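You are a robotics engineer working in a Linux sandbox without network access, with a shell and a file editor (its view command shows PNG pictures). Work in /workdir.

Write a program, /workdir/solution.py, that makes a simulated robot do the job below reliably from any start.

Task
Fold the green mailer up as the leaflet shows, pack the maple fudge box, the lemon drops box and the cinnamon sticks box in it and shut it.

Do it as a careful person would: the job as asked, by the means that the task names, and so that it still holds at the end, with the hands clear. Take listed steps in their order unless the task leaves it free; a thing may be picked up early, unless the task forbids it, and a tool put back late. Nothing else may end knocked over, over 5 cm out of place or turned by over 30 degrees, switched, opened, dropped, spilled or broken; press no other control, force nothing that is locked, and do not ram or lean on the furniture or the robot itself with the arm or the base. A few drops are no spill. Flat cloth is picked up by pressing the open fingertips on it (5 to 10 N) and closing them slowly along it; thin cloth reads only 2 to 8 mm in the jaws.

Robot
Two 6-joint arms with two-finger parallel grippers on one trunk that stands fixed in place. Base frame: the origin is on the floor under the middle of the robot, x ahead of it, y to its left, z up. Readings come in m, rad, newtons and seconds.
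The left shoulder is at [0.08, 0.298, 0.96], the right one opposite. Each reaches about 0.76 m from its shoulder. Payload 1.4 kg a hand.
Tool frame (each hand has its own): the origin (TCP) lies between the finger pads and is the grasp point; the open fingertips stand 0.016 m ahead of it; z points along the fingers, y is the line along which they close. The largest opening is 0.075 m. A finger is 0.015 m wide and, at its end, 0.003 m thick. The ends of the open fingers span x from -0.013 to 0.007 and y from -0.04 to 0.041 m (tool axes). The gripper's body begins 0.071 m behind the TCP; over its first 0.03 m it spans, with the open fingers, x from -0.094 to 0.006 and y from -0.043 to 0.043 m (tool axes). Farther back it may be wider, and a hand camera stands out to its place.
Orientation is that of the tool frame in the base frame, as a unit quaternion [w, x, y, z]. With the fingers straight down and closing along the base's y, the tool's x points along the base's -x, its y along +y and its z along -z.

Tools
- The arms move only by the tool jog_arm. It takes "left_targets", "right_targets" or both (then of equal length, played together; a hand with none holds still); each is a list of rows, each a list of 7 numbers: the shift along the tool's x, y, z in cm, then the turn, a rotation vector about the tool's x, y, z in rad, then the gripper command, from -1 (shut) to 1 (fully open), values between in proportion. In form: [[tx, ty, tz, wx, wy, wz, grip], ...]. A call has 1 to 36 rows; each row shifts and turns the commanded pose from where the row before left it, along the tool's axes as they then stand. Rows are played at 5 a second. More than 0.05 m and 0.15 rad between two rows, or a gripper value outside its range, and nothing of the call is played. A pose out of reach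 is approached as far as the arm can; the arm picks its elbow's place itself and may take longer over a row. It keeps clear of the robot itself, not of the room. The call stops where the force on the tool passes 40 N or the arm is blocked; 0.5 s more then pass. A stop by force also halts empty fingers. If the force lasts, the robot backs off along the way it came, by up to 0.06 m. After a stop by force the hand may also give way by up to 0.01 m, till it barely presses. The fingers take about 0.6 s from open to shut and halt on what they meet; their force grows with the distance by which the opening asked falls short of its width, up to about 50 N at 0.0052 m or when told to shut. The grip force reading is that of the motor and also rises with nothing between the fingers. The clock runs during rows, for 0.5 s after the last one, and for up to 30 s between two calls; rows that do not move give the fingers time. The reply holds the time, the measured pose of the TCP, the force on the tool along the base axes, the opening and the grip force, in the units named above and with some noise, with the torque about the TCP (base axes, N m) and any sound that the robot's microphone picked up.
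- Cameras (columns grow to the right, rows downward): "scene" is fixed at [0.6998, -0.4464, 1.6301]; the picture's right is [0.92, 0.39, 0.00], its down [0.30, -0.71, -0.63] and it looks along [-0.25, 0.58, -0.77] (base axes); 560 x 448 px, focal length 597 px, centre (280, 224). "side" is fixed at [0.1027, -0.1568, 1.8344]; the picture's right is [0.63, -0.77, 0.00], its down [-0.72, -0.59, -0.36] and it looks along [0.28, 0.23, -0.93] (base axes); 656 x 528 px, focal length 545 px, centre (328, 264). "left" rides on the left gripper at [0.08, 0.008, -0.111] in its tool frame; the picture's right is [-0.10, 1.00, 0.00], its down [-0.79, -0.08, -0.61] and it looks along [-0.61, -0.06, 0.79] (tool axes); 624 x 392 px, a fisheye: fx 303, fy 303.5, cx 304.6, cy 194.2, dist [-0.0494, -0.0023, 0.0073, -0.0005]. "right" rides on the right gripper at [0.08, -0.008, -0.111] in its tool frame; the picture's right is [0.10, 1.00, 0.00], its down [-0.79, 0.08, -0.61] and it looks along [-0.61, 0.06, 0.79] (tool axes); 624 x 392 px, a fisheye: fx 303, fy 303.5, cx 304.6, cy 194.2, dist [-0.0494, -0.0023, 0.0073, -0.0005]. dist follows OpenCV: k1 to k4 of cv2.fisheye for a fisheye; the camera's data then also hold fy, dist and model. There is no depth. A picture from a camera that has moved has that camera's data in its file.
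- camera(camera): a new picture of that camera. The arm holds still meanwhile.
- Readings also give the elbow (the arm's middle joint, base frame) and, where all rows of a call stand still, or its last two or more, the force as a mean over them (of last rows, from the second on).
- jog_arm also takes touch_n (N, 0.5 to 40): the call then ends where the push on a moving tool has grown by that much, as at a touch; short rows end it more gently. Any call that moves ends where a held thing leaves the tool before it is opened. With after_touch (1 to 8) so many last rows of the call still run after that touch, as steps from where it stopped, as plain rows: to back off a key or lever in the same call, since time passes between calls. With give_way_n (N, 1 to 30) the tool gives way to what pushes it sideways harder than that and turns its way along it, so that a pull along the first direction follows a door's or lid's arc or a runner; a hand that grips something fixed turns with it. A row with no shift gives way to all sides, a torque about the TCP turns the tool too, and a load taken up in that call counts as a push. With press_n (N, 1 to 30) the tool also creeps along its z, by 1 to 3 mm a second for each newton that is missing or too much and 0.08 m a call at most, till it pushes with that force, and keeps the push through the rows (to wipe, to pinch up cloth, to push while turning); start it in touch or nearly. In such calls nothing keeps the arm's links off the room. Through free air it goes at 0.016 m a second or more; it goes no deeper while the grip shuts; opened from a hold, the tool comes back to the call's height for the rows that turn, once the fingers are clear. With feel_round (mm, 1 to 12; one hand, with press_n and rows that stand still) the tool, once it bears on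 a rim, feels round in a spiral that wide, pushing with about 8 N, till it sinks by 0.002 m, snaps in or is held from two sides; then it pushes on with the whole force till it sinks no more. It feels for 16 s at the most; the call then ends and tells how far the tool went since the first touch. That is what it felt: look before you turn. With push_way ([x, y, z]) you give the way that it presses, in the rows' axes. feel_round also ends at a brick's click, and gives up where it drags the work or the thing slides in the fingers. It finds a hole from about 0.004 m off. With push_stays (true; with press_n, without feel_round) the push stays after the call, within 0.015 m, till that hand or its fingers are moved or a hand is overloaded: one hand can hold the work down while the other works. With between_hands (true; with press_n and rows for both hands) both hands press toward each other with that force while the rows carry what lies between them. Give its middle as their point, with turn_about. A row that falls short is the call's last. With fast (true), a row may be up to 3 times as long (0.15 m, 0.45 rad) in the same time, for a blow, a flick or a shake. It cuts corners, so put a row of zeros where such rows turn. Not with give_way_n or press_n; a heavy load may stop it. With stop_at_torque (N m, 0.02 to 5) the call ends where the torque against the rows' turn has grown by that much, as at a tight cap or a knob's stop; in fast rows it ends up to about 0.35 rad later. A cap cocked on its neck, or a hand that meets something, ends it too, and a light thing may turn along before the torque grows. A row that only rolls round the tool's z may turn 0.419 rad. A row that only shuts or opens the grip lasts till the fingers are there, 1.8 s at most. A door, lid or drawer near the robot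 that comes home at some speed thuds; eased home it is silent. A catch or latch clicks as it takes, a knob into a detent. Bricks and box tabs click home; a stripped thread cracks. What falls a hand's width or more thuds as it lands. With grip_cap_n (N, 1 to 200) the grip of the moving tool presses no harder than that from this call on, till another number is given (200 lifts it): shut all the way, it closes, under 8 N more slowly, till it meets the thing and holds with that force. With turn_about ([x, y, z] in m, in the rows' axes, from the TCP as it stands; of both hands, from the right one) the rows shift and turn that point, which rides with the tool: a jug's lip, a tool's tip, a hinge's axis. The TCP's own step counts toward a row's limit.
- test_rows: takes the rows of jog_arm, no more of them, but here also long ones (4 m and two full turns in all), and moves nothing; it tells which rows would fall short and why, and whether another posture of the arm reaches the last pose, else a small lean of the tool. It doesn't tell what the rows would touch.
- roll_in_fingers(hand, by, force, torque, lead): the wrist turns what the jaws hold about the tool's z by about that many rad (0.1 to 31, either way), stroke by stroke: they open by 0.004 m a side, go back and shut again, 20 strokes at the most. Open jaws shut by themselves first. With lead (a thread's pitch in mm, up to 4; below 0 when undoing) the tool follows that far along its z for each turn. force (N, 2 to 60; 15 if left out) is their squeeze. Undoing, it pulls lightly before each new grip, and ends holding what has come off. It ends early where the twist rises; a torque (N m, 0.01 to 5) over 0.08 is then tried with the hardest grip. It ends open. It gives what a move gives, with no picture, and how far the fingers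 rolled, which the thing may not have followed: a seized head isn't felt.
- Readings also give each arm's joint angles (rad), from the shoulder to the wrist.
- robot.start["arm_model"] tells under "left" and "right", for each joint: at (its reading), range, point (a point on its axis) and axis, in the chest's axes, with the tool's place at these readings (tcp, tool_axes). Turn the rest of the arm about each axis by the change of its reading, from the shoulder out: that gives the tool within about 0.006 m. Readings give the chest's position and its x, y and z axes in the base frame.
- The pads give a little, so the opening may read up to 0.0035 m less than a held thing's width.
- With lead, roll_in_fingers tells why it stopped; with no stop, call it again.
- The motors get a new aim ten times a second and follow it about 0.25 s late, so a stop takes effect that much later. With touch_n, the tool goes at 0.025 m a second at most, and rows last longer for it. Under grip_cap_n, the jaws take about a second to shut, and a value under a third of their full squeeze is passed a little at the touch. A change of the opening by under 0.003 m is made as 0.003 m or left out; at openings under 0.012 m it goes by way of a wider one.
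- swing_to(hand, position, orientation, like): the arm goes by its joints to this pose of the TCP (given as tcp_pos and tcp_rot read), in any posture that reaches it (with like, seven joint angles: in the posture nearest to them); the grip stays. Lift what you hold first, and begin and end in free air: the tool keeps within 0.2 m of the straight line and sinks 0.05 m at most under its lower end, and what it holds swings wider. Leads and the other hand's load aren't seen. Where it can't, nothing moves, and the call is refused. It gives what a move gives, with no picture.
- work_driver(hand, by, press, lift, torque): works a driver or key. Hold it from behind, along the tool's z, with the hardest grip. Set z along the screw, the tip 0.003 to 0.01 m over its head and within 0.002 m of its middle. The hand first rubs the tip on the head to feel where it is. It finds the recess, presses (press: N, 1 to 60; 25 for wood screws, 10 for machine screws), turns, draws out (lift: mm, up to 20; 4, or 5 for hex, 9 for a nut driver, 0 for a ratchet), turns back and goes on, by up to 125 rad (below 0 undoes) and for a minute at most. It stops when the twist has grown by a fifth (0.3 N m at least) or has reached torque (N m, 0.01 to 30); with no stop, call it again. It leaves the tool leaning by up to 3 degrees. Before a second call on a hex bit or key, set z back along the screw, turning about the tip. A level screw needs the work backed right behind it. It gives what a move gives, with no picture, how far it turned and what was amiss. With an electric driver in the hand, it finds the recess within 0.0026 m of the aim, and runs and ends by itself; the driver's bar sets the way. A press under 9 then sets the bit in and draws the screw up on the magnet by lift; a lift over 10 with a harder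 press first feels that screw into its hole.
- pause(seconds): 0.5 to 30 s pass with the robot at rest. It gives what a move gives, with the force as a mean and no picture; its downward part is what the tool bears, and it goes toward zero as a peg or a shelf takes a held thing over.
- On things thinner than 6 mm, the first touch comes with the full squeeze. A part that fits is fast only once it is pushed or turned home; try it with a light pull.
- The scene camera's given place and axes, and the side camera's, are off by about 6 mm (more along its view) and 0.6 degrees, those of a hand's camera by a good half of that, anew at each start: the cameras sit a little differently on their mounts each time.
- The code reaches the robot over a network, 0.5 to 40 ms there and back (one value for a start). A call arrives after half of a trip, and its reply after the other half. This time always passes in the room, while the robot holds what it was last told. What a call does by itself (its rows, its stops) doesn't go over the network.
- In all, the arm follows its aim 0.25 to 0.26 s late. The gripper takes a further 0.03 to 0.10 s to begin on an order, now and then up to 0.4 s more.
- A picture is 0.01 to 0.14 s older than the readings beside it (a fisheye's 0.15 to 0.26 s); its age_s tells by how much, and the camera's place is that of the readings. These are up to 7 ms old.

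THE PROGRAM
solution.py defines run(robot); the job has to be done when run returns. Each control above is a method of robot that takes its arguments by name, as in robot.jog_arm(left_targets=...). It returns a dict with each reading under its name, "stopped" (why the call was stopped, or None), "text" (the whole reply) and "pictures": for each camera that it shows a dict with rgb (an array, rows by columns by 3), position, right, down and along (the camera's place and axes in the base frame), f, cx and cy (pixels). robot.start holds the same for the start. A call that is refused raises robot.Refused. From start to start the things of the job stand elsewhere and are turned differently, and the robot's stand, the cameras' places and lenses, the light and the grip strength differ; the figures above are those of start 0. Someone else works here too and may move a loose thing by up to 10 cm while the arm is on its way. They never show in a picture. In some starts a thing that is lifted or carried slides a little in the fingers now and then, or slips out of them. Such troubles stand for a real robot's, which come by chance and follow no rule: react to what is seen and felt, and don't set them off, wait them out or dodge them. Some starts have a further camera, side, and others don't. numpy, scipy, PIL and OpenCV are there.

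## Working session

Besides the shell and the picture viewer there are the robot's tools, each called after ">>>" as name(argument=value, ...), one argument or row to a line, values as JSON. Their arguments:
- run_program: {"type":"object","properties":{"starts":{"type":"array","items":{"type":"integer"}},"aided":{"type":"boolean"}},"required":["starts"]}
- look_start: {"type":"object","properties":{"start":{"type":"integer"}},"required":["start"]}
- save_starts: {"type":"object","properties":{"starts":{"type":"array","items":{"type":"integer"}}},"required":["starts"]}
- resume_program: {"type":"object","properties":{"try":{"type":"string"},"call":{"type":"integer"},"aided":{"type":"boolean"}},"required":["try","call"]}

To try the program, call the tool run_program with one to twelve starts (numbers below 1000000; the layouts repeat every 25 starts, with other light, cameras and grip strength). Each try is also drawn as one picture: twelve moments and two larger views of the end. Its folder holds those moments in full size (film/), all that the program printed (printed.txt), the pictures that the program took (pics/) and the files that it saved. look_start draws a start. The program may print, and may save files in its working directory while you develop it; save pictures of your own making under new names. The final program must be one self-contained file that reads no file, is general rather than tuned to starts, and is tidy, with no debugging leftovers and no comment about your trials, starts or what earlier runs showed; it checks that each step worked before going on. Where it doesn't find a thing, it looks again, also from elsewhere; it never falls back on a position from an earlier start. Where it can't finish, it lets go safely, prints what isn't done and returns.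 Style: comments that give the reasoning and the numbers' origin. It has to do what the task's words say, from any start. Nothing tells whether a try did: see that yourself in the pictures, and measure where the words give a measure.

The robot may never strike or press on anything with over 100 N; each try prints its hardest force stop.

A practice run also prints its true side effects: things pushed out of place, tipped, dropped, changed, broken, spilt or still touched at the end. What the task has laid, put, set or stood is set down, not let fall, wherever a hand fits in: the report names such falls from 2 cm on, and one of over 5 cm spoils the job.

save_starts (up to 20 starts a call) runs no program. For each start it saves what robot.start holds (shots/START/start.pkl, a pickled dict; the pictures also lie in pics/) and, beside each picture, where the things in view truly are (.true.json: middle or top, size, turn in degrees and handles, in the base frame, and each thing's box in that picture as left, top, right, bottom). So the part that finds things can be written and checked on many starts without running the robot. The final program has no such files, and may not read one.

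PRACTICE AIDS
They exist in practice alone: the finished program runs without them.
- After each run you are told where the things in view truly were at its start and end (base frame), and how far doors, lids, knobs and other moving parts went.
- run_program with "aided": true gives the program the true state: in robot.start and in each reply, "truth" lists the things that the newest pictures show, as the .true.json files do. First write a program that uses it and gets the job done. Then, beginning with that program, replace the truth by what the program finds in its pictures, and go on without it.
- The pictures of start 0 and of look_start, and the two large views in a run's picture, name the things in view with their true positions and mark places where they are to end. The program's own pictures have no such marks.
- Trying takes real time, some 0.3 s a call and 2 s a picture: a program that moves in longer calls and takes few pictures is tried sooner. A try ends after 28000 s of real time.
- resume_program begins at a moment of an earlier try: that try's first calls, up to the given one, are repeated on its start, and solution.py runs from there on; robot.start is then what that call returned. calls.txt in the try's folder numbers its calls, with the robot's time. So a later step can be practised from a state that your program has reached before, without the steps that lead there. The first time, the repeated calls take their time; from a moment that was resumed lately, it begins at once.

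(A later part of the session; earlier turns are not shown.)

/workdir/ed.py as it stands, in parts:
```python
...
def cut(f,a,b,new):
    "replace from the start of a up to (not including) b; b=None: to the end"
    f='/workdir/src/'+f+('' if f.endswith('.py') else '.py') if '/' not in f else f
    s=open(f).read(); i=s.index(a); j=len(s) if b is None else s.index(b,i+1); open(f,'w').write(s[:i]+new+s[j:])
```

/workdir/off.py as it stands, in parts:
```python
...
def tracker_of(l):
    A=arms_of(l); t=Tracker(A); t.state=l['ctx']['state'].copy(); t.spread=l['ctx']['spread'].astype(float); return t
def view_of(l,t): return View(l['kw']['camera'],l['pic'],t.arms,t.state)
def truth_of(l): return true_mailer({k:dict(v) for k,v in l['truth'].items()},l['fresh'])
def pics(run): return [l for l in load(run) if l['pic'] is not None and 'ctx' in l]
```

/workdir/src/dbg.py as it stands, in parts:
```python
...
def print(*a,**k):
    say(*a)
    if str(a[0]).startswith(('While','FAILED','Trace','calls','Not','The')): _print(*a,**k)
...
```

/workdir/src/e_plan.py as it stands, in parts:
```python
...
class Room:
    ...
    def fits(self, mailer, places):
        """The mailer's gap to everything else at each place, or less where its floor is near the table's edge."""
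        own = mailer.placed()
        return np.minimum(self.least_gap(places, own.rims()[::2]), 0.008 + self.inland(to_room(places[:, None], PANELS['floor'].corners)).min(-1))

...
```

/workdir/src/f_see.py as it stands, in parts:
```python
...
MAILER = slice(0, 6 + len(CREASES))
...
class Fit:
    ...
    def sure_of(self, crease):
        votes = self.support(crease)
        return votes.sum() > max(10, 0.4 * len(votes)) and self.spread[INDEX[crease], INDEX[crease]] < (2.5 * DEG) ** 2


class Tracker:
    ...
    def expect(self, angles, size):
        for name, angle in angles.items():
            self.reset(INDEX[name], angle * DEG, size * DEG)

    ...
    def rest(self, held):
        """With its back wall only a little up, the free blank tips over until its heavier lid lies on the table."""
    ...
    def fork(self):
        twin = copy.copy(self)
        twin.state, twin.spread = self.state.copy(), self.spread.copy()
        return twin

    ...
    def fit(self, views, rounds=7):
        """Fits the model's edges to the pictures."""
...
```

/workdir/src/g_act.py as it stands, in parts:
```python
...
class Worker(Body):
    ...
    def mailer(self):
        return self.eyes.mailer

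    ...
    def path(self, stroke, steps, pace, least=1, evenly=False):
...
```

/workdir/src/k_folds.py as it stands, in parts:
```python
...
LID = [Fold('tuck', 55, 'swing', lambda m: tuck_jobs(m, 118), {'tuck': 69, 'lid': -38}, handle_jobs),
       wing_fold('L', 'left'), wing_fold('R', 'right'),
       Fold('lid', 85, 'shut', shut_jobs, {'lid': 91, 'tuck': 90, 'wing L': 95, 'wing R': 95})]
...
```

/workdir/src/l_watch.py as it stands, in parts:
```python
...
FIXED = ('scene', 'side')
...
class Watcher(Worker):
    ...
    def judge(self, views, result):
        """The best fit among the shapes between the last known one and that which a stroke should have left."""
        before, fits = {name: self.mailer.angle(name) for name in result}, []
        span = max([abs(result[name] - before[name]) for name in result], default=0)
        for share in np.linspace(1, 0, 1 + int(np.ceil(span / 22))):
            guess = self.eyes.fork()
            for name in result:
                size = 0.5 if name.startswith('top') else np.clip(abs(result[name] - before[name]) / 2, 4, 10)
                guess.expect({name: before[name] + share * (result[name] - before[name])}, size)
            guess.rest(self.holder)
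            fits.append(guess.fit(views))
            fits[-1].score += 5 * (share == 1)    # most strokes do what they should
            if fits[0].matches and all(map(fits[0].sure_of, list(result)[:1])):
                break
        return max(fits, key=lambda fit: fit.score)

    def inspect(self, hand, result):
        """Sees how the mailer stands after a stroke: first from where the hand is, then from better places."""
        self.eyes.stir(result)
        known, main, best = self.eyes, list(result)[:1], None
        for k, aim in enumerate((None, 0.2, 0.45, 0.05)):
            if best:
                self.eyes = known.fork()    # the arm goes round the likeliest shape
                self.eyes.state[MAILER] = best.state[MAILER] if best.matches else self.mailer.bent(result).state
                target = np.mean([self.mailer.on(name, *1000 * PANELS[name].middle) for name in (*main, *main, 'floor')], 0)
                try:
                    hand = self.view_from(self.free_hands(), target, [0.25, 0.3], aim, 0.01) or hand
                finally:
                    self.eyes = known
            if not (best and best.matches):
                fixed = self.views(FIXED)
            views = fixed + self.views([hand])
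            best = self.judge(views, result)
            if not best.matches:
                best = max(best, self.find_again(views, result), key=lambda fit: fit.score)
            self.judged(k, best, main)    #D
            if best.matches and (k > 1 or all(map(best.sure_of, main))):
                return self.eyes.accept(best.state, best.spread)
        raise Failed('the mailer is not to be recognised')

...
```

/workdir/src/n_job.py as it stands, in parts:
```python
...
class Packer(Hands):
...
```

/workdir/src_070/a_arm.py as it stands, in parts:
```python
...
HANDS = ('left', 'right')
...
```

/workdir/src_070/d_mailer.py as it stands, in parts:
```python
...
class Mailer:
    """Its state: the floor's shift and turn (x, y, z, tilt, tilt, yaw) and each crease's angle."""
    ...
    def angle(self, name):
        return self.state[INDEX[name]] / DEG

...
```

```bash
cd /workdir && cat src/g_act.py lib.py off.py; sed -n 1,120p src/e_plan.py
```

```text
# ------------------------------------------------------------------ acting
class Worker(Body):
    """Moves the arms through the room and plays planned strokes."""

    def __init__(self, robot):
        super().__init__(robot)
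        self.room, self.eyes = Room(self.keep_in_touch), Tracker(self.arms)
        self.cameras = list(robot.start['pictures'])
        self.holder = None    # the stroke by which a hand holds the mailer

    @property
    def mailer(self):
        return self.eyes.mailer

    def bulk(self, hand):
        return arm_bulk(hand, self.arms[hand].joints(), self.arms[hand].width)

    def free_hands(self):
        return [other(self.holder.hand)] if self.holder else HANDS

    def travel(self, hand, q, opening=None):
        arm = self.arms[hand]
        opening = arm.opening if opening is None else opening
        for _ in range(3):    # where a row falls short, the way is planned anew from there
            if arm.lost:
                self.recover(hand)
            way = route(self.room, hand, inverse(hand, *arm.wanted), q, max(opening, arm.width), self.mailer, self.bulk(other(hand)), arm.carried)
            arm.trim = np.zeros(6)
            went = self.play({hand: [(*forward(hand, x)[:2], opening, NO_FORCE) for x in way]})
            if self.stopped:
                raise Failed(f'the {hand} arm was stopped on its way')
            if np.linalg.norm(arm.pose()[0] - arm.wanted[0]) < 0.04 if went else np.abs(arm.joints() - q).max() < 0.08:
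                return
            arm.lost |= went
        raise Failed(f'the {hand} arm has not arrived')

    def park(self, hand):
        if np.abs(self.arms[hand].q_read - PARK[hand]).max() > 0.2:
            self.travel(hand, PARK[hand])

    def begin(self, stroke):
        """Brings the hand to the first step of a stroke; the other arm makes way if it has to."""
        hand, first = stroke.hand, stroke.steps[0]
        if not self.holder and apart(stroke.bulk(), self.bulk(other(hand))) < 0.06:
            self.park(other(hand))
        self.travel(hand, stroke.joints(first), 0.0 if first.shut else first.opening)

    def path(self, stroke, steps, pace, least=1, evenly=False):
        arm, path, axes = self.arms[stroke.hand], [], turn(stroke.place[2] * Z)
        for step in steps:
            p, R = stroke.pose(step)
            force = axes @ step.force
            wrench = np.r_[force, np.cross(to_room(stroke.place, step.point) - p, force) + axes @ step.torque]
            path += arm.line(p + stroke.shift, R, 0.0 if step.shut else step.opening, wrench, pace, least, path[-1] if path else None, evenly)
        return path

    def follow(self, stroke, steps, pace=0.008, least=1, **options):
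        return self.play({stroke.hand: self.path(stroke, steps, pace, least)}, **options)

    def allowed(self, stroke, steps):
        """Whether the robot would play these steps in full. A push is asked for as a pose that may lie too near the trunk."""
        arm = copy.copy(self.arms[stroke.hand])
        rows = [row for waypoint in self.path(stroke, steps, 1) for row in arm.rows(*waypoint)]
        return stroke.hand + ' hand would fall short' not in self.robot.test_rows(**{stroke.hand + '_targets': rows[:36]})

    def miss(self, stroke, step):
        """How far the stroke's tool point is from where a step has it, in the base frame."""
        tip = stroke.tip * [1, step.opening / 2, 1]
        (p0, R0), (p1, R1) = self.arms[stroke.hand].pose(), stroke.pose(step)
        return p1 + R1 @ tip - p0 - R0 @ tip

    def settle(self, stroke, step, within=0.002):
        """Brings the tool point home in free air, against the joints' friction."""
        for _ in range(5):
            self.follow(stroke, [step, step])    # the wrist takes a moment longer to come to rest
            if np.linalg.norm(self.miss(stroke, step) + stroke.shift) < within:
                break
            self.arms[stroke.hand].correct(0.6)

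    def track(self, stroke, steps, pace=0.006, rows=2, most=1.0, **options):
        """Follows steps in short calls, making up after each for what the load held the arm back."""
        path = self.path(stroke, steps, pace, 1, True)
        for k in range(0, len(path), rows):
            # card that gives way between the jaws counts as a lost load, which is no reason to give up
            if not self.play({stroke.hand: path[k:k + rows]}, **options) and 'held thing' not in str(self.stopped):
                return False
            self.arms[stroke.hand].correct(0.6, most)
        return True

    def advance(self, stroke, arc, most=1.0, lag=1.0, **options):
        """Follows a stroke's own steps under load. A hand that is stopped, or held back too far, backs out the way it came."""
        for step in arc:
            went = self.track(stroke, [step], 0.008, most=most, **options)
            self.note('arc', stroke, step)
            if not went or np.linalg.norm(self.miss(stroke, step) + stroke.shift) > lag:
                passed = stroke.steps[:stroke.steps.index(step)]
                nearest = np.argmin([np.linalg.norm(self.miss(stroke, s)) for s in passed])
                self.arms[stroke.hand].trim = np.zeros(6)
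                self.follow(stroke, [s.but(force=0 * Z, torque=0 * Z) for s in passed[max(nearest, 1)::-1]], least=2)
                raise Failed('the hand was held up')

    def views(self, cameras):
        if set(cameras) & set(HANDS):
            self.wait(0.5)    # a hand camera's picture is up to 0.26 s old
        self.eyes.follow_arms()
        return [View(name, self.picture(name), self.arms, self.eyes.state) for name in cameras if name in self.cameras]

    def view_from(self, hands, target, distances, aim=0.3, slant=0.0):
        """Brings a hand's camera to look at a point, so many rad beyond its own fingertips. Gives that hand, if any has room."""
        options = np.tile(spread(-Z, 50, 12, 12), (len(distances), 1, 1))
        sight = turn([0, aim, 0]) @ unit(-LENS * [1, 0, 1])
        tips = LENS * [1, 0, 1] + np.repeat(distances, len(options) // len(distances))[:, None] * sight
        step, strokes = Step(target, FULL_OPEN, self.mailer), []
        for hand in hands:
            effort = 0.0005 * np.abs(inverse(hand, *step.pose(options, tips)) - self.arms[hand].q_read).sum(1)
            job = Job([step], options, tips, effort + slant * (1 + (options @ sight)[:, 2]))
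            strokes += best_strokes(self.room, [job], hand, np.zeros(3), self.bulk(other(hand)) if self.holder else None)
        for stroke in sorted(strokes, key=lambda s: -s.score):
            try:
                self.begin(stroke)
                return stroke.hand
            except Failed as trouble:
                print(f'While taking the camera round: {trouble}.')
        return None

    def note(self, *a):    #D
        pass    #D
import glob as _g
for _f in sorted(_g.glob('/workdir/src/[a-w]_*.py'))+['/workdir/src/dbg.py']: exec(compile(open(_f).read(),_f,'exec'))
from tt import truth,start
from sheet import load,sheet,rdir
def overlay(view,M,k=2):
    im=cv2.resize(view.data['rgb'],None,fx=k,fy=k,interpolation=cv2.INTER_CUBIC); e=Edges(view,M)
    o,fd=e.find(view,np.full(len(e.far),3.0))
    for u,f,g in zip(e.pixels,e.kind,fd): cv2.circle(im,(int((u[0]+.5)*k),int((u[1]+.5)*k)),2 if g else 3,[(255,0,255),(255,255,0),(0,255,255)][f] if g else (255,0,0),-1)
    return im
_JI=Job.__init__
def _ji(self,steps,options,tips,*a,**k):
    self.all=(options,np.broadcast_to(tips,(len(options),3))); _JI(self,steps,options,tips,*a,**k)
Job.__init__=_ji
def why(job,n=3):
    O,T=job.all; S=np.array([hand_room(*s.pose(O,T),s.opening,s.mailer,s.touch) for s in job.steps]); print('best per step',(S.max(1)*1000).round(0))
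    for k in np.argsort(-S.min(0))[:n]:
        print(' z',O[k][:,2].round(2),'x',O[k][:,0].round(2),(S[:,k]*1000).round(0))
        s=job.steps[S[:,k].argmin()]; p,R=s.pose(O[k],T[k]); c=p+HAND_BALLS[:,:3]@R.T; f=finger_points(p,R,s.opening)
        out={}
        for nme in PANELS:
            a=(s.mailer.gap(c,[nme])-HAND_BALLS[:,3]); b=min(s.mailer.gap(f,[nme]).min(),finger_gap((s.mailer.rims([nme])-p)@R,s.opening).min())
            if a.min()<0.008: out[nme+' ball%d'%a.argmin()]=round(a.min()*1000)
            if b<0.004: out[nme]=round(b*1000)
        print('   ',out,'table',round((f[:,2].min()-TABLE)*1000),round(((c[:,2]-HAND_BALLS[:,3]).min()-TABLE)*1000))
def reach(job,r,hand,P,n=2,rest=None):
    "per step: joint room (rad) and clearance (mm) of the best options"
    Q=np.array([inverse(hand,*to_room(P,p,R)) for p,R in job.poses]); J=joint_room(Q)
    C=np.array([r.clearance(hand,q,s.opening,rest,s.mailer,P) for q,s in zip(Q,job.steps)])
    for k in np.argsort(-C.min(0))[:n]:
        i=C[:,k].argmin(); print(hand,'z',job.options[k][:,2].round(2),'x',job.options[k][:,0].round(2),(C[:,k]*1000).round(0),'q',Q[i,k].round(2))
print=_print

def fromck(run,name):
    d=pickle.load(open(f'{rdir(run)}/ck_{name}.pkl','rb')); w=Packer.__new__(Packer); w.arms={}
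    for h,x in d['arms'].items(): a=Arm.__new__(Arm); a.__dict__.update(x); w.arms[h]=a
    w.eyes=Tracker(w.arms); w.eyes.__dict__.update(d['eyes']); w.room=Room(); w.room.__dict__.update(d['room']); w.__dict__.update(d['w'])
    w.boxes=[]
    for x in d['boxes']: b=Box(x['name']); b.__dict__.update(x); w.boxes.append(b)
    w.holder=d['holder'] and loadS(d['holder']); w.truth=d['truth']; shim(w); return w
from lib import *
import sys
def arms_of(l):
    A={}
    for h,d in l['ctx']['arms'].items(): a=Arm.__new__(Arm); a.__dict__.update(d); A[h]=a
    return A
def tracker_of(l):
    A=arms_of(l); t=Tracker(A); t.state=l['ctx']['state'].copy(); t.spread=l['ctx']['spread'].astype(float); return t
def view_of(l,t): return View(l['kw']['camera'],l['pic'],t.arms,t.state)
def truth_of(l): return true_mailer({k:dict(v) for k,v in l['truth'].items()},l['fresh'])
def pics(run): return [l for l in load(run) if l['pic'] is not None and 'ctx' in l]


# ---------------------------------------------------------------- planning
# The trunk's plate, the two arm mounts and the mast: test_rows refuses poses within about
# 0.02 m of these boxes. The plate itself, as the pictures show it, is thicker; flat card fits under it.
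TRUNK = [((-0.1, -0.42, 0.81), (0.148, 0.42, 0.85)), ((0.01, 0.255, 0.85), (0.105, 0.345, 1.0)),
         ((0.01, -0.345, 0.85), (0.105, -0.255, 1.0)), ((-0.1, -0.05, 0.85), (0.04, 0.05, 1.8))]
PLATE = (-0.1, -0.44, 0.788), (0.152, 0.44, 0.862)
ROOMY = 0.012    # more spare room than this is no better


def finger_gap(local, opening):
    """Distance from points in tool axes to the nearer finger, below zero inside it."""
    depth = TIP - local[..., 2]
    out = np.abs(local[..., 1]) - opening / 2
    thick, back = (np.interp(depth, FIN[:, 0] / 1000, FIN[:, k] / 1000) for k in (1, 2))
    return np.max([-depth, depth - 0.085, local[..., 0] - 0.006, 0.72 * (back - local[..., 0]), -out, 0.95 * (out - thick)], 0)


def hand_room(p, R, opening, mailer, touch=()):
    """Spare room (m) between tool poses and the mailer or the table; what is meant to be touched counts as roomy."""
    centres, tips = p[:, None] + HAND_BALLS[:, :3] @ np.swapaxes(R, -1, -2), finger_points(p, R, opening)
    spare = [(centres[..., 2] - HAND_BALLS[:, 3]).min(-1) - TABLE - 0.004,
             tips[..., 2].min(-1) - TABLE + 0.014 * ('table' in touch)]
    rail = p[:, None] + RAIL_POINTS @ np.swapaxes(R, -1, -2)
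    spare.append(rail[..., 2].min(-1) - TABLE - 0.002)
    if mailer is not None:
        spare += [(mailer.gap(centres, PANELS) - HAND_BALLS[:, 3]).min(-1) - 0.002, mailer.gap(rail, PANELS).min(-1)]
        rims = mailer.rims()
        rims = rims[np.all((rims > rail.min((0, 1)) - 0.02) & (rims < rail.max((0, 1)) + 0.02), 1)]
        spare.append(box_gap((rims - p[:, None]) @ R, *RAIL).min(-1, initial=1))
        for names, grace in (([n for n in PANELS if n not in touch], 0), ([n for n in PANELS if n in touch], 0.014)):
            if names:
                rims = mailer.rims(names)
                rims = rims[np.all((rims > tips.min((0, 1)) - 0.02) & (rims < tips.max((0, 1)) + 0.02), 1)]
                spare.append(mailer.gap(tips, names).min(-1) + grace)
                spare.append(finger_gap((rims - p[:, None]) @ R, opening).min(-1, initial=1) + grace)
    return np.min(spare, 0)


class Room:
    """Everything but the mailer that an arm has to keep clear of."""

    def __init__(self, heed=lambda: None):
        self.heed = heed    # called now and then during long searches
        self.blocks = {}    # things on the table: origin, axes, low corner, high corner
        self.edges = []    # of the table: a point, and the way onto the table
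        self.cleared = None    # where the flat blank lay at first: nothing else stands there

    def with_mailer(self, mailer):
        """The room with the folded-up tray and each panel of its lid as further blocks."""
        room = copy.copy(self)
        room.blocks = {**self.blocks, 'tray': (mailer.origin, mailer.axes, -TRAY * [1, 1, 0], TRAY)}
        for name in SUBTREE['lid']:
            (R, t), corners = mailer.frames[name], PANELS[name].corners
            room.blocks[name] = t, R, corners.min(0) - 0.004, corners.max(0) + 0.004
        return room

    def without(self, name):
        room = copy.copy(self)
        room.blocks = {key: block for key, block in self.blocks.items() if key != name}
        return room

    def free_spots(self, box):
        """Places on the table where a box can be put aside, the nearest to it first."""
        grid = np.array(list(itertools.product(np.arange(-0.21, 0.22, 0.03), np.arange(-0.12, 0.28, 0.03), [0])))
        spots = np.array([[x, y, yaw * DEG] for x, y, _ in to_room(self.cleared, grid) for yaw in range(-90, 90, 30)])
        points = to_room(spots[:, None], box.points + TABLE * Z)
        spots = spots[(self.gap(points).min(1) > 0.03) & (self.inland(points).min(1) > 0.02)]
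        return spots[np.argsort(np.linalg.norm(spots[:, :2] - box.place[:2], axis=1), kind='stable')]

    def gap(self, points, guard=0.0):
        self.heed()
        gaps = [box_gap(points, low, high) - guard for low, high in TRUNK] + [box_gap(points, *PLATE)]
        gaps += [box_gap(points, low, high, origin, axes) for origin, axes, low, high in self.blocks.values()]
        return np.min(gaps, 0)

    def least_gap(self, places, points):
        """The least gap of some points of the mailer at each place; a tenth of them tell where all are needed."""
        gap = self.gap(to_room(places[:, None], points[::10])).min(-1, initial=1)
        near = (gap > 0) & (gap < 0.045)
        gap[near] = self.gap(to_room(places[near, None], points)).min(-1, initial=1)
        return gap

    def inland(self, points):
        """How far points lie from the table's edges."""
        return np.min([(points - point) @ way for point, way in self.edges], 0)

    def fits(self, mailer, places):
        """The mailer's gap to everything else at each place, or less where its floor is near the table's edge."""
        own = mailer.placed()
        return np.minimum(self.least_gap(places, own.rims()[::2]), 0.008 + self.inland(to_room(places[:, None], PANELS['floor'].corners)).min(-1))

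    def clearance(self, hand, q, opening, rest=None, mailer=None, place=np.zeros(3), guard=0.018, table=TABLE):
        """Spare room (m) of each joint vector. The mailer counts for the links only: hand_room has the hand."""
        p, R, _, _ = forward(hand, q)
        centres, radii = arm_balls(hand, q)
        tips = hand_corners(p, R, opening)
        points, size = np.concatenate([centres, tips], -2), np.r_[radii + 0.004, np.zeros(tips.shape[-2])]
        gap = self.gap(points, guard) - size
        gap[..., len(radii) - 2:len(radii)] = 1    # the upper arm stands on its mount
        spare = [0.12 * (joint_room(q) - 0.03), (centres[..., 2] - radii).min(-1) - table - 0.004, gap.min(-1)]
        if rest is not None:
            gaps = cdist(points.reshape(-1, 3), rest[0]) - rest[1]
            spare.append((gaps.min(-1).reshape(gap.shape) - size).min(-1) - 0.018)
        if mailer is not None:
            links = slice(len(HAND_BALLS), None)
            local = (centres[:, links] - (place * [1, 1, 0])[..., None, :]) @ axes_of(place)
            spare.append((mailer.gap(local, PANELS) - radii[links]).min(-1) - 0.006)
        return np.min(spare, 0)


def arm_bulk(hand, q, opening):
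    """An arm as an obstacle for the other one."""
    centres, radii = arm_balls(hand, q)
    p, R, _, _ = forward(hand, q)
    fins = np.array([[x, s * (opening * 500 + y), z] for s in (1, -1)
                     for x, y, z in ((-2, 2, 8), (-6, 4, -10), (-8, 6, -30), (-30, 6, -30), (-8, 10, -55), (-45, 10, -55), (-80, 10, -60))])
    return np.vstack([centres, p + fins @ R.T / 1000]), np.r_[radii, [0.008, 0.012, 0.015, 0.015, 0.018, 0.018, 0.018] * 2]
```

```bash
cd /workdir && cat > t45.py <<'E'
from off import *
import glob
for d in sorted(glob.glob('runs/070_*'))+sorted(glob.glob('runs/066_*')):
    run=f"{int(d[5:8])}:{d.split('start')[1]}"
    try: P=pics(run)
    except Exception as e: continue
    shown=0
    for i,l in enumerate(P):
        inf=l['ctx'].get('info') or {}
        if l['kw']['camera'] in HANDS and inf.get('result',{}).get('lid',0)>50:
            T=truth_of(l); ls=[l]+[next(x for x in P[i::-1] if x['kw']['camera']==c) for c in FIXED if any(x['kw']['camera']==c for x in P[:i])]
            if T.angle('lid')<20: continue
            shown+=1
            if shown>5: break
            t=tracker_of(l); V=[view_of(x,t) for x in ls]; out=[]
            e=T.axes.T@(V[0].eye-T.origin); 
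            for lid in (91,80,70,60,45):
                g=t.fork(); g.expect({'lid':lid},1); g.expect({'tuck':90,'wing L':95,'wing R':95},4); g.rest(None); f=g.fit(V); out.append(f"{lid}:{f.score:.0f}{'' if f.matches else '-'}")
            print(run,l['n'],'true',round(T.angle('lid')),round(T.angle('tuck')),'eye',(e*1000).round(),' '.join(out),flush=True)
E
OMP_NUM_THREADS=1 timeout 500 python t45.py
```

```text
70:28 1141 true 37 73 eye [23 106 386] 91:-162- 80:-177- 70:-234- 60:-84- 45:412
70:28 1171 true 52 63 eye [-74 -86 254] 91:63- 80:-345- 70:-51- 60:188 45:216
70:28 1200 true 56 61 eye [-78 -95 251] 91:41- 80:85- 70:127 60:206 45:71-
70:28 1230 true 56 61 eye [-78 -100 253] 91:48- 80:-22- 70:154 60:223 45:72-
70:28 1260 true 55 63 eye [-72 -98 252] 91:33- 80:-72- 70:116 60:213 45:195
70:29 1076 true 43 70 eye [100 145 321] 91:-276- 80:-288- 70:-149- 60:-78- 45:276
70:29 1106 true 52 64 eye [-69 -78 248] 91:-106- 80:-322- 70:67- 60:196 45:278
70:29 1136 true 52 65 eye [-71 -81 250] 91:59- 80:62- 70:193 60:303 45:286
70:29 1166 true 52 64 eye [79 -89 249] 91:27- 80:109- 70:219 60:259 45:273
70:29 1196 true 52 65 eye [79 -91 248] 91:-113- 80:64- 70:213 60:257 45:300
70:30 1087 true 61 106 eye [-101 157 326] 91:78- 80:205 70:327 60:369 45:-59-
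70:30 1118 true 91 88 eye [-79 -59 244] 91:272 80:278 70:263 60:159 45:191
70:30 1150 true 91 88 eye [-81 -81 242] 91:345 80:324 70:292 60:200 45:219
70:30 1183 true 91 88 eye [-80 -84 242] 91:368 80:319 70:282 60:159 45:223
70:30 1216 true 92 88 eye [-77 -86 244] 91:351 80:321 70:325 60:236 45:216
70:33 1104 true 42 71 eye [63 115 373] 91:-75- 80:-344- 70:-116- 60:199 45:395
70:33 1134 true 52 64 eye [-73 -83 248] 91:-46- 80:38- 70:134 60:212 45:256
70:33 1163 true 54 62 eye [-74 -90 247] 91:-87- 80:-165- 70:140 60:191 45:215
70:33 1193 true 55 61 eye [-73 -93 247] 91:-83- 80:-26- 70:157 60:220 45:212
70:33 1223 true 55 53 eye [-77 -82 247] 91:-64- 80:-37- 70:81- 60:197 45:219
70:42 1203 true 39 69 eye [6 104 384] 91:-113- 80:-142- 70:-438- 60:-196- 45:457
70:42 1233 true 52 62 eye [-82 -90 254] 91:76- 80:-247- 70:-8- 60:345 45:233
70:42 1266 true 53 64 eye [46 -105 260] 91:76- 80:138- 70:154- 60:381 45:155
70:42 1297 true 55 62 eye [17 -116 268] 91:17- 80:-181- 70:103- 60:426 45:163
70:42 1328 true 54 65 eye [18 -113 269] 91:17- 80:-141- 70:36- 60:430 45:218
70:43 1148 true 88 92 eye [-124 -61 217] 91:257 80:138 70:160 60:131 45:140
70:43 1182 true 91 88 eye [-82 -81 248] 91:308 80:232 70:176 60:142 45:100-
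70:43 1185 true 91 88 eye [8 7 299] 91:332 80:267 70:309 60:196 45:133
70:43 1191 true 91 88 eye [-383 -91 398] 91:329 80:263 70:199 60:187 45:131
70:43 1194 true 91 88 eye [-12 -6 302] 91:379 80:327 70:220 60:125- 45:15-
70:44 1329 true 46 71 eye [-131 167 311] 91:-155- 80:-87- 70:149- 60:199 45:390
70:44 1359 true 54 65 eye [-81 -85 252] 91:196 80:105- 70:151 60:279 45:187
70:44 1390 true 56 61 eye [-86 -91 252] 91:193 80:12- 70:179 60:315 45:-38-
70:44 1434 true 54 66 eye [-83 -93 254] 91:176 80:-251- 70:193 60:265 45:262
70:44 1465 true 56 65 eye [-86 -92 251] 91:200 80:12- 70:198 60:296 45:-15-
66:29 1067 true 88 91 eye [-164 -62 192] 91:324 80:109- 70:71- 60:140 45:46-
66:29 1073 true 88 91 eye [-411 -110 399] 91:315 80:127 70:29- 60:78- 45:87-
66:33 1124 true 22 70 eye [61 132 375] 91:-324- 80:-302- 70:-194- 60:-62- 45:284
66:33 1156 true 54 63 eye [-87 -85 247] 91:-76- 80:-34- 70:183 60:213 45:207
66:33 1194 true 51 70 eye [-19 -155 264] 91:-506- 80:-569- 70:-484- 60:-487- 45:-366-
66:33 1197 true 51 70 eye [3 12 319] 91:-255- 80:-351- 70:-368- 60:-327- 45:-270-
66:33 1234 true 56 64 eye [-22 -110 266] 91:-229- 80:-161- 70:71- 60:207 45:113
66:34 1086 true 28 70 eye [9 126 387] 91:17- 80:21- 70:-38- 60:-81- 45:49-
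66:34 1120 true 54 69 eye [-88 -86 253] 91:176 80:135 70:-30- 60:349 45:310
66:36 1104 true 89 90 eye [157 -57 188] 91:345 80:158 70:82- 60:34- 45:0-
66:36 1110 true 89 90 eye [-392 -335 389] 91:388 80:133 70:53- 60:-26- 45:-73-
66:40 1079 true 91 89 eye [50 -93 263] 91:318 80:197 70:181 60:185 45:157
66:40 1085 true 91 89 eye [-235 -177 399] 91:316 80:130 70:113- 60:89- 45:205
66:40 1088 true 91 89 eye [-54 -31 294] 91:376 80:230 70:123 60:83- 45:146
66:50 1162 true 50 66 eye [57 -112 264] 91:-16- 80:112- 70:193 60:239 45:266
66:50 1200 true 59 60 eye [-18 -108 267] 91:-146- 80:-28- 70:130 60:232 45:161
```

```bash
cd /workdir && cat > /tmp/e.py <<'E'
import sys; sys.path.insert(0,'/workdir')
from ed import *
cut('l_watch.py',"        before, fits = {name: self.mailer.angle(name) for name in result}, []","    def inspect(",
'''        before, fits = {name: self.mailer.angle(name) for name in result}, []
        shut = result.get('lid', 0) > 88    # from above, the lid's last degrees hardly show; but a shut lid lies on its stop
        if shut:
            before['lid'] = min(before['lid'], 35)
        span = max([abs(result[name] - before[name]) for name in result], default=0)
        for share in np.linspace(1, 0, 1 + int(np.ceil(span / 22))):
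            guess = self.eyes.fork()
            for name in result:
                exact = name.startswith('top') or name == 'lid' and shut and share == 1
                size = 0.5 if exact else np.clip(abs(result[name] - before[name]) / 2, 4, 10)
                guess.expect({name: before[name] + share * (result[name] - before[name])}, size)
            guess.rest(self.holder)
            fits.append(guess.fit(views))
            fits[-1].score += (5 + 20 * shut) * (share == 1)    # most strokes do what they should
            if not shut and fits[0].matches and all(map(fits[0].sure_of, list(result)[:1])):
                break
        return max(fits, key=lambda fit: fit.score)

''')
E
python /tmp/e.py; cat > t46.py <<'E'
from off import *
import glob
for d in sorted(glob.glob('runs/070_*'))+sorted(glob.glob('runs/066_*')):
    run=f"{int(d[5:8])}:{d.split('start')[1]}"
    try: P=pics(run)
    except Exception as e: continue
    shown=0
    for i,l in enumerate(P):
        inf=l['ctx'].get('info') or {}
        if l['kw']['camera'] in HANDS and inf.get('result',{}).get('lid',0)>50:
            T=truth_of(l); ls=[l]+[next(x for x in P[i::-1] if x['kw']['camera']==c) for c in FIXED if any(x['kw']['camera']==c for x in P[:i])]
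            if T.angle('lid')<20: continue
            shown+=1
            if shown>(2 if T.angle('lid')<60 else 9): continue
            w=Packer.__new__(Packer); w.eyes=t=tracker_of(l); w.holder=None; V=[view_of(x,t) for x in ls]
            f=w.judge(V,LID[-1].result); M=Mailer(f.state[MAILER])
            print(run,l['n'],'true',round(T.angle('lid')),round(T.angle('tuck')),'est',round(M.angle('lid')),round(M.angle('tuck')),round(f.score),f.matches,f.sure_of('lid'),flush=True)
E
OMP_NUM_THREADS=1 timeout 550 python t46.py
```

```text
70:28 1141 true 37 73 est 38 74 438 True True
70:28 1171 true 52 63 est 51 65 220 True True
70:29 1076 true 43 70 est 42 72 287 True True
70:29 1106 true 52 64 est 52 63 291 True True
70:30 1087 true 61 106 est 61 114 423 True True
70:30 1118 true 91 88 est 91 90 297 True True
70:30 1150 true 91 88 est 91 90 368 True True
70:30 1183 true 91 88 est 91 90 391 True True
70:30 1216 true 92 88 est 91 90 376 True True
70:30 1219 true 92 88 est 91 90 404 True True
70:30 1252 true 92 88 est 91 90 387 True True
70:30 1255 true 92 88 est 91 90 405 True True
70:30 1258 true 92 88 est 91 90 328 True True
70:33 1104 true 42 71 est 43 72 407 True True
70:33 1134 true 52 64 est 51 66 263 True True
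70:42 1203 true 39 69 est 40 69 480 True True
70:42 1233 true 52 62 est 53 62 372 True True
70:43 1148 true 88 92 est 91 88 289 True True
70:43 1182 true 91 88 est 91 90 340 True True
70:43 1185 true 91 88 est 91 90 357 True True
70:43 1191 true 91 88 est 91 90 354 True True
70:43 1194 true 91 88 est 91 90 408 True True
70:43 1227 true 92 88 est 91 90 320 True True
70:43 1230 true 92 88 est 91 90 384 True True
70:43 1233 true 92 88 est 91 90 364 True True
70:44 1329 true 46 71 est 45 71 402 True True
70:44 1359 true 54 65 est 53 65 297 True True
66:29 1067 true 88 91 est 91 89 346 True True
66:29 1073 true 88 91 est 91 90 341 True True
66:33 1124 true 22 70 est 22 71 450 True True
66:33 1156 true 54 63 est 55 63 235 True True
66:34 1086 true 28 70 est 30 70 344 True True
66:34 1120 true 54 69 est 54 71 373 True True
66:36 1104 true 89 90 est 91 88 372 True True
66:36 1110 true 89 90 est 91 90 438 True True
66:40 1079 true 91 89 est 91 89 345 True True
66:40 1085 true 91 89 est 91 90 339 True True
66:40 1088 true 91 89 est 91 90 386 True True
66:50 1162 true 50 66 est 51 67 298 True True
66:50 1200 true 59 60 est 58 63 248 True True
```

```bash
cd /workdir && sed -n 120,345p src/e_plan.py | grep -v '^$' | head -150; grep -n "def press_jobs" -A22 src/h_jobs.py; grep -n "def family" -A14 src/*.py | cut -d- -f2-
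```

```text
def apart(a, b):
    """The gap between two sets of balls."""
    return (cdist(a[0], b[0]) - a[1][:, None] - b[1]).min()
def spread(along, most, rolls=24, step=10):
    """Tool orientations whose fingers point within so many degrees of a direction."""
    first = tool_axes(along, np.cross(along, [0.6, 0.48, 0.64]))
    out = []
    for lean in np.arange(0, most + 1, step) * DEG:
        for way in np.linspace(0, 2 * np.pi, max(1, round(2 * np.pi * np.sin(lean) / (step * DEG))), endpoint=False):
            out.append(first @ turn(lean * np.array([np.cos(way), np.sin(way), 0])))
    spins = np.array([turn(2 * np.pi * k / rolls * Z) for k in range(rolls)])
    return (np.array(out)[:, None] @ spins).reshape(-1, 3, 3)
def family(close, leans, tilts, along=-Z):
    """Orientations that close along a direction, either way round: leant about it, then tilted toward it."""
    side = unit(np.cross(close, along))
    return np.array([turn(side * tilt * DEG) @ turn(close * lean * DEG) @ tool_axes(along, way * close)
                     for way in (1, -1) for lean in leans for tilt in tilts])
def axes_of(place):
    c, s = np.cos(place[..., 2, None]), np.sin(place[..., 2, None])
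    return np.stack([c * X + s * Y, c * Y - s * X, Z + 0 * c], -1)
def to_room(place, p, R=None):
    """From the frame of something that stands at x, y and yaw to the base frame."""
    place = np.asarray(place, float)
    axes = axes_of(place)
    p = (axes @ p[..., None])[..., 0] + place * [1, 1, 0]
    return p if R is None else (p, axes @ R)
class Step:
    """One waypoint of a stroke: where a point of the tool is to be, for an orientation yet to be chosen.
    A tool point's y counts in half openings, so that it rides on a finger. With against, the
    fingers stand back from the point as far as their shape needs to just touch that panel.
    """
    def __init__(self, point, opening, mailer, touch=(), against=None, swing=np.eye(3),
                 force=0 * Z, torque=0 * Z, shut=False, back=0.0, aside=0 * Z):
        self.point, self.opening, self.mailer, self.touch, self.against = point, opening, mailer, touch, against
        self.swing, self.force, self.torque, self.shut, self.back, self.aside = swing, force, torque, shut, back, aside
    def but(self, **changes):
        return Step(**{**vars(self), **changes})
    def pose(self, R, tip):
        R = self.swing @ R
        p = self.point - (R @ (tip * [1, self.opening / 2, 1])[..., None])[..., 0]
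        if self.against is None:
            return p - self.back * R[..., 2] + self.aside, R
        panel, axes, origin = self.against
        away = unit(np.maximum(-axes[:, 2], [-1, -1, 0]) + 1e-6 * axes @ panel.way)
        walls, limits = np.vstack([panel.normals, -Z]), np.r_[panel.limits, CARD / 2]
        rate, shift = walls @ (away @ axes) + 1e-9, 0
        for side in (1, -1) if self.opening < 0.005 else (tip[..., 1, None, None],):
            points = p[..., None, :] + (FINGER_EDGES + self.opening / 2 * Y) * (X + side * Y + Z) @ np.swapaxes(R, -1, -2)
            ends = (limits - (points - origin) @ axes @ walls.T) / rate
            leave, enter = ends[..., rate > 0].min(-1), ends[..., rate < 0].max(-1, initial=-1)
            shift = np.maximum(shift, np.where(enter < leave, leave, 0).max(-1))
        return p + shift[..., None] * away - self.back * R[..., 2] + self.aside, R
class Job:
    """A stroke in the mailer's own frame, with those hand orientations that fit the mailer's shape."""
    def __init__(self, steps, options, tips, cost=0, tip_first=()):
        tips, cost = np.broadcast_to(tips, (len(options), 3)), cost + np.zeros(len(options))
        for step in tip_first:    # here the fingertip itself should push, not the finger's side
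            p, R = step.pose(options, tips)
            cost = cost + 0.5 * np.linalg.norm(p + (R @ (tips * [1, step.opening / 2, 1])[..., None])[..., 0] - step.point, axis=1)
        alive, spare = np.flatnonzero(cost < 0.012), np.full(len(options), ROOMY)
        for step in steps[::-1]:
            if len(alive):
                spare[alive] = np.minimum(spare[alive], hand_room(*step.pose(options[alive], tips[alive]), step.opening, step.mailer, step.touch))
                alive = alive[spare[alive] > -0.003]
        alive = alive[spare[alive] > min(0, spare[alive].max(initial=-1) - 0.002)]    # if none is clear of the card, it may be grazed
        self.kept, self.offered = alive, len(options)
        self.steps, self.options, self.tips, self.cost, self.spare = steps, options[alive], tips[alive], cost[alive], spare[alive]
        self.poses = [step.pose(self.options, self.tips) for step in steps]
    def swept(self):
        """Points 0.008 m apart on the way of the card's moving edges."""
        states = [step.mailer.state for step in self.steps if step.mailer]
        way = [state for a, b in zip(states, states[1:]) for state in np.linspace(a, b, 2 + int(np.abs(b - a).max() / 0.08))]
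        rims = np.array([Mailer(state).rims() for state in way] or [np.zeros((0, 3))])
        points = rims[:, np.linalg.norm(rims - rims[0], axis=2).max(0) > 0.01].reshape(-1, 3)
        return points[np.unique(np.round(points / 0.008), axis=0, return_index=True)[1]]
    def rank(self, room, hand, places, rest=None, care=0.0):
        """For each place of the mailer and each orientation: the spare room less the cost, or -1 where it does not fit.
        With care, the arm's room counts for more than that of the fingers, which is the same at all places."""
        shape = places.shape[:-1] + self.spare.shape
        at, k = (index.ravel() for index in np.indices((places.size // 3, len(self.spare))))
        places, spare, score = places.reshape(-1, 3)[at], np.full(len(k), ROOMY), np.full(len(k), -1.0)
        alive = np.arange(len(k))
        for thorough, (step, (p, R)) in itertools.product((False, True), list(zip(self.steps, self.poses))):
            if len(alive):
                q = inverse(hand, *to_room(places[alive], p[k[alive]], R[k[alive]]))
                left = 0.12 * (joint_room(q) - 0.03)
                if thorough:
                    left = room.clearance(hand, q, step.opening, rest, step.mailer, places[alive], 0.02)
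                if thorough and step.force.any():    # a push is asked for as a pose beyond the true one, and the trunk's guard goes by that
                    aim = np.clip(q + step.force[2] * jacobian(hand, q)[:, 2] / STIFFNESS, Q_LOW + 0.2, Q_HIGH - 0.2)
                    left = np.minimum(left, Room().clearance(hand, aim, step.opening, guard=0.02, table=0))
                if step.force.any():    # fingers press only where the table is
                    for side in (-0.5, 0.5):
                        tip = step.point + side * step.opening * R[k[alive], :, 1] * (self.tips[k[alive], 1:2] == 0)
                        left = np.minimum(left, room.inland(to_room(places[alive], tip)) - 0.008)
                spare[alive] = np.minimum(spare[alive], left)
                alive = alive[spare[alive] > 0]
        _, first, same = np.unique(at[alive], return_index=True, return_inverse=True)
        spare[alive] = np.minimum(spare[alive], room.least_gap(places[alive[first]], self.swept)[same] - 0.004)
        alive = alive[spare[alive] > 0]
        score[alive] = np.minimum(spare[alive], self.spare[k[alive]]) - self.cost[k[alive]] - care * (ROOMY - spare[alive])
        return score.reshape(shape)
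def offered_ranks(job, room, hand, places):
    """A job's ranks in the order of the orientations that it was offered."""
    score = np.full(places.shape[:-1] + (job.offered,), -1.0)
    score[..., job.kept] = job.rank(room, hand, places)
    return score
class Stroke:
    """A job, with the hand and the orientation chosen for it."""
    def __init__(self, job, hand, k, score, place):
        self.job, self.hand, self.score, self.place = job, hand, score, place
        self.steps, self.R, self.tip = job.steps, job.options[k], job.tips[k]
        self.shift = np.zeros(3)    # corrects for where the arm was found to be
        self.press = PINCH_PRESS    # the most that a pinch may press with
    def pose(self, step):
        return to_room(self.place, *step.pose(self.R, self.tip))
    def joints(self, step):
        return inverse(self.hand, *self.pose(step))
    def bulk(self, places=None):
        """What the other arm has to keep clear of meanwhile, also where the stroke takes the mailer along."""
        card = to_room(self.place, self.job.swept[::5])
        parts = [arm_bulk(self.hand, inverse(self.hand, *to_room(place, *step.pose(self.R, self.tip))), step.opening)
                 for place in ([self.place] if places is None else places) for step in self.steps] + [(card, np.full(len(card), -0.012))]
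        return np.vstack([centres for centres, _ in parts]), np.concatenate([radii for _, radii in parts])
def best_strokes(room, jobs, hand, place, rest=None, count=1):
    found = []
    for job in jobs:
        score = job.rank(room, hand, place, rest)
        found += [Stroke(job, hand, k, score[k], place) for k in np.argsort(-score)[:count] if score[k] > -1]
    return sorted(found, key=lambda stroke: -stroke.score)[:count]
def best_pair(room, jobs, holds, place, hands=HANDS, tries=4):
    """The best stroke for a working hand and, if holds are given, for the hand that holds the mailer meanwhile."""
    best = (-1, None, None)
    for hand in hands:
        for work in best_strokes(room, jobs, hand, place, None, tries if holds else 1):
            if work.score <= best[0]:
                break
            for hold in best_strokes(room, holds, other(hand), place, work.bulk()) if holds else [None]:
                score = min(work.score, hold.score if hold else 1)
                if score > best[0]:
                    best = score, work, hold
    return best
PARK = {'left': np.array([0.9, -0.25, 1.65, 1.3, 0, 0]), 'right': np.array([-0.9, -0.25, 1.65, 1.3, 0, 0])}
def route(room, hand, start, goal, opening, mailer, rest, load=None):
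    """A way between two postures through free air, as joint vectors; by other postures where the straight one is blocked."""
    def leg(a, b, step=0.05):
        n = max(1, int(np.ceil(np.abs((b - a) * [1.2, 1.2, 1, 0.8, 0.8, 0.6]).max() / step)))
        return a + (b - a) * np.arange(1, n + 1)[:, None] / n
    def spare(q):
50:def press_jobs(m, spots, hover=50):
51-    """Both fingertips press a flat part of the card on the table."""
52-    flat = [name for name in PANELS if m.face(name)[2] > 0.99 and m.on(name, *1000 * PANELS[name].middle)[2] < TABLE + 0.008]
53-    return [Job([Step(m.at(x, y, hover), 0.07, m), Step(m.at(x, y, 3), 0.07, m, (*flat, 'table'), force=-18 * Z)],
54-                LEVEL_TIPS, SHUT_TIP + lowest_corner(LEVEL_TIPS), 0.00005 * from_upright(LEVEL_TIPS)) for x, y in spots]
55-
56-
57-def hold_jobs(m, s):
58-    """The far end of a side strip is out of the other hand's way. On a tipped blank, it stands high."""
59-    return press_jobs(m.bent({'inner L': 0, 'inner R': 0, 'top L': 0, 'top R': 0}), [(s * 200, 0), (s * 190, 15)], 80)
60-
61-
62-def pushing(m, name, x, y, opening=0.0, touch=(), **more):
63-    """The fingertip on a panel's outer face, but never in the table."""
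64-    point = np.maximum(m.on(name, x, y, -1.5), [-9, -9, TABLE + 0.006])
65-    return Step(point, opening, m, (name, 'table', *touch), (PANELS[name], *m.frames[name]), **more)
66-
67-
68-def gripping(m, name, x, y, opening=CARD, **more):
69-    """The jaws on both faces of a panel; the options are given as on the flat blank."""
70-    return Step(m.on(name, x, y), opening, m, (name,), swing=m.frames[name][0], shut=opening == CARD, **more)
71-
72-
Z):
139-    """Orientations that close along a direction, either way round: leant about it, then tilted toward it."""
140-    side = unit(np.cross(close, along))
141-    return np.array([turn(side * tilt * DEG) @ turn(close * lean * DEG) @ tool_axes(along, way * close)
142-                     for way in (1, -1) for lean in leans for tilt in tilts])
143-
144-
145-def axes_of(place):
146-    c, s = np.cos(place[..., 2, None]), np.sin(place[..., 2, None])
147-    return np.stack([c * X + s * Y, c * Y - s * X, Z + 0 * c], -1)
148-
149-
150-def to_room(place, p, R=None):
151-    """From the frame of something that stands at x, y and yaw to the base frame."""
152-    place = np.asarray(place, float)
```

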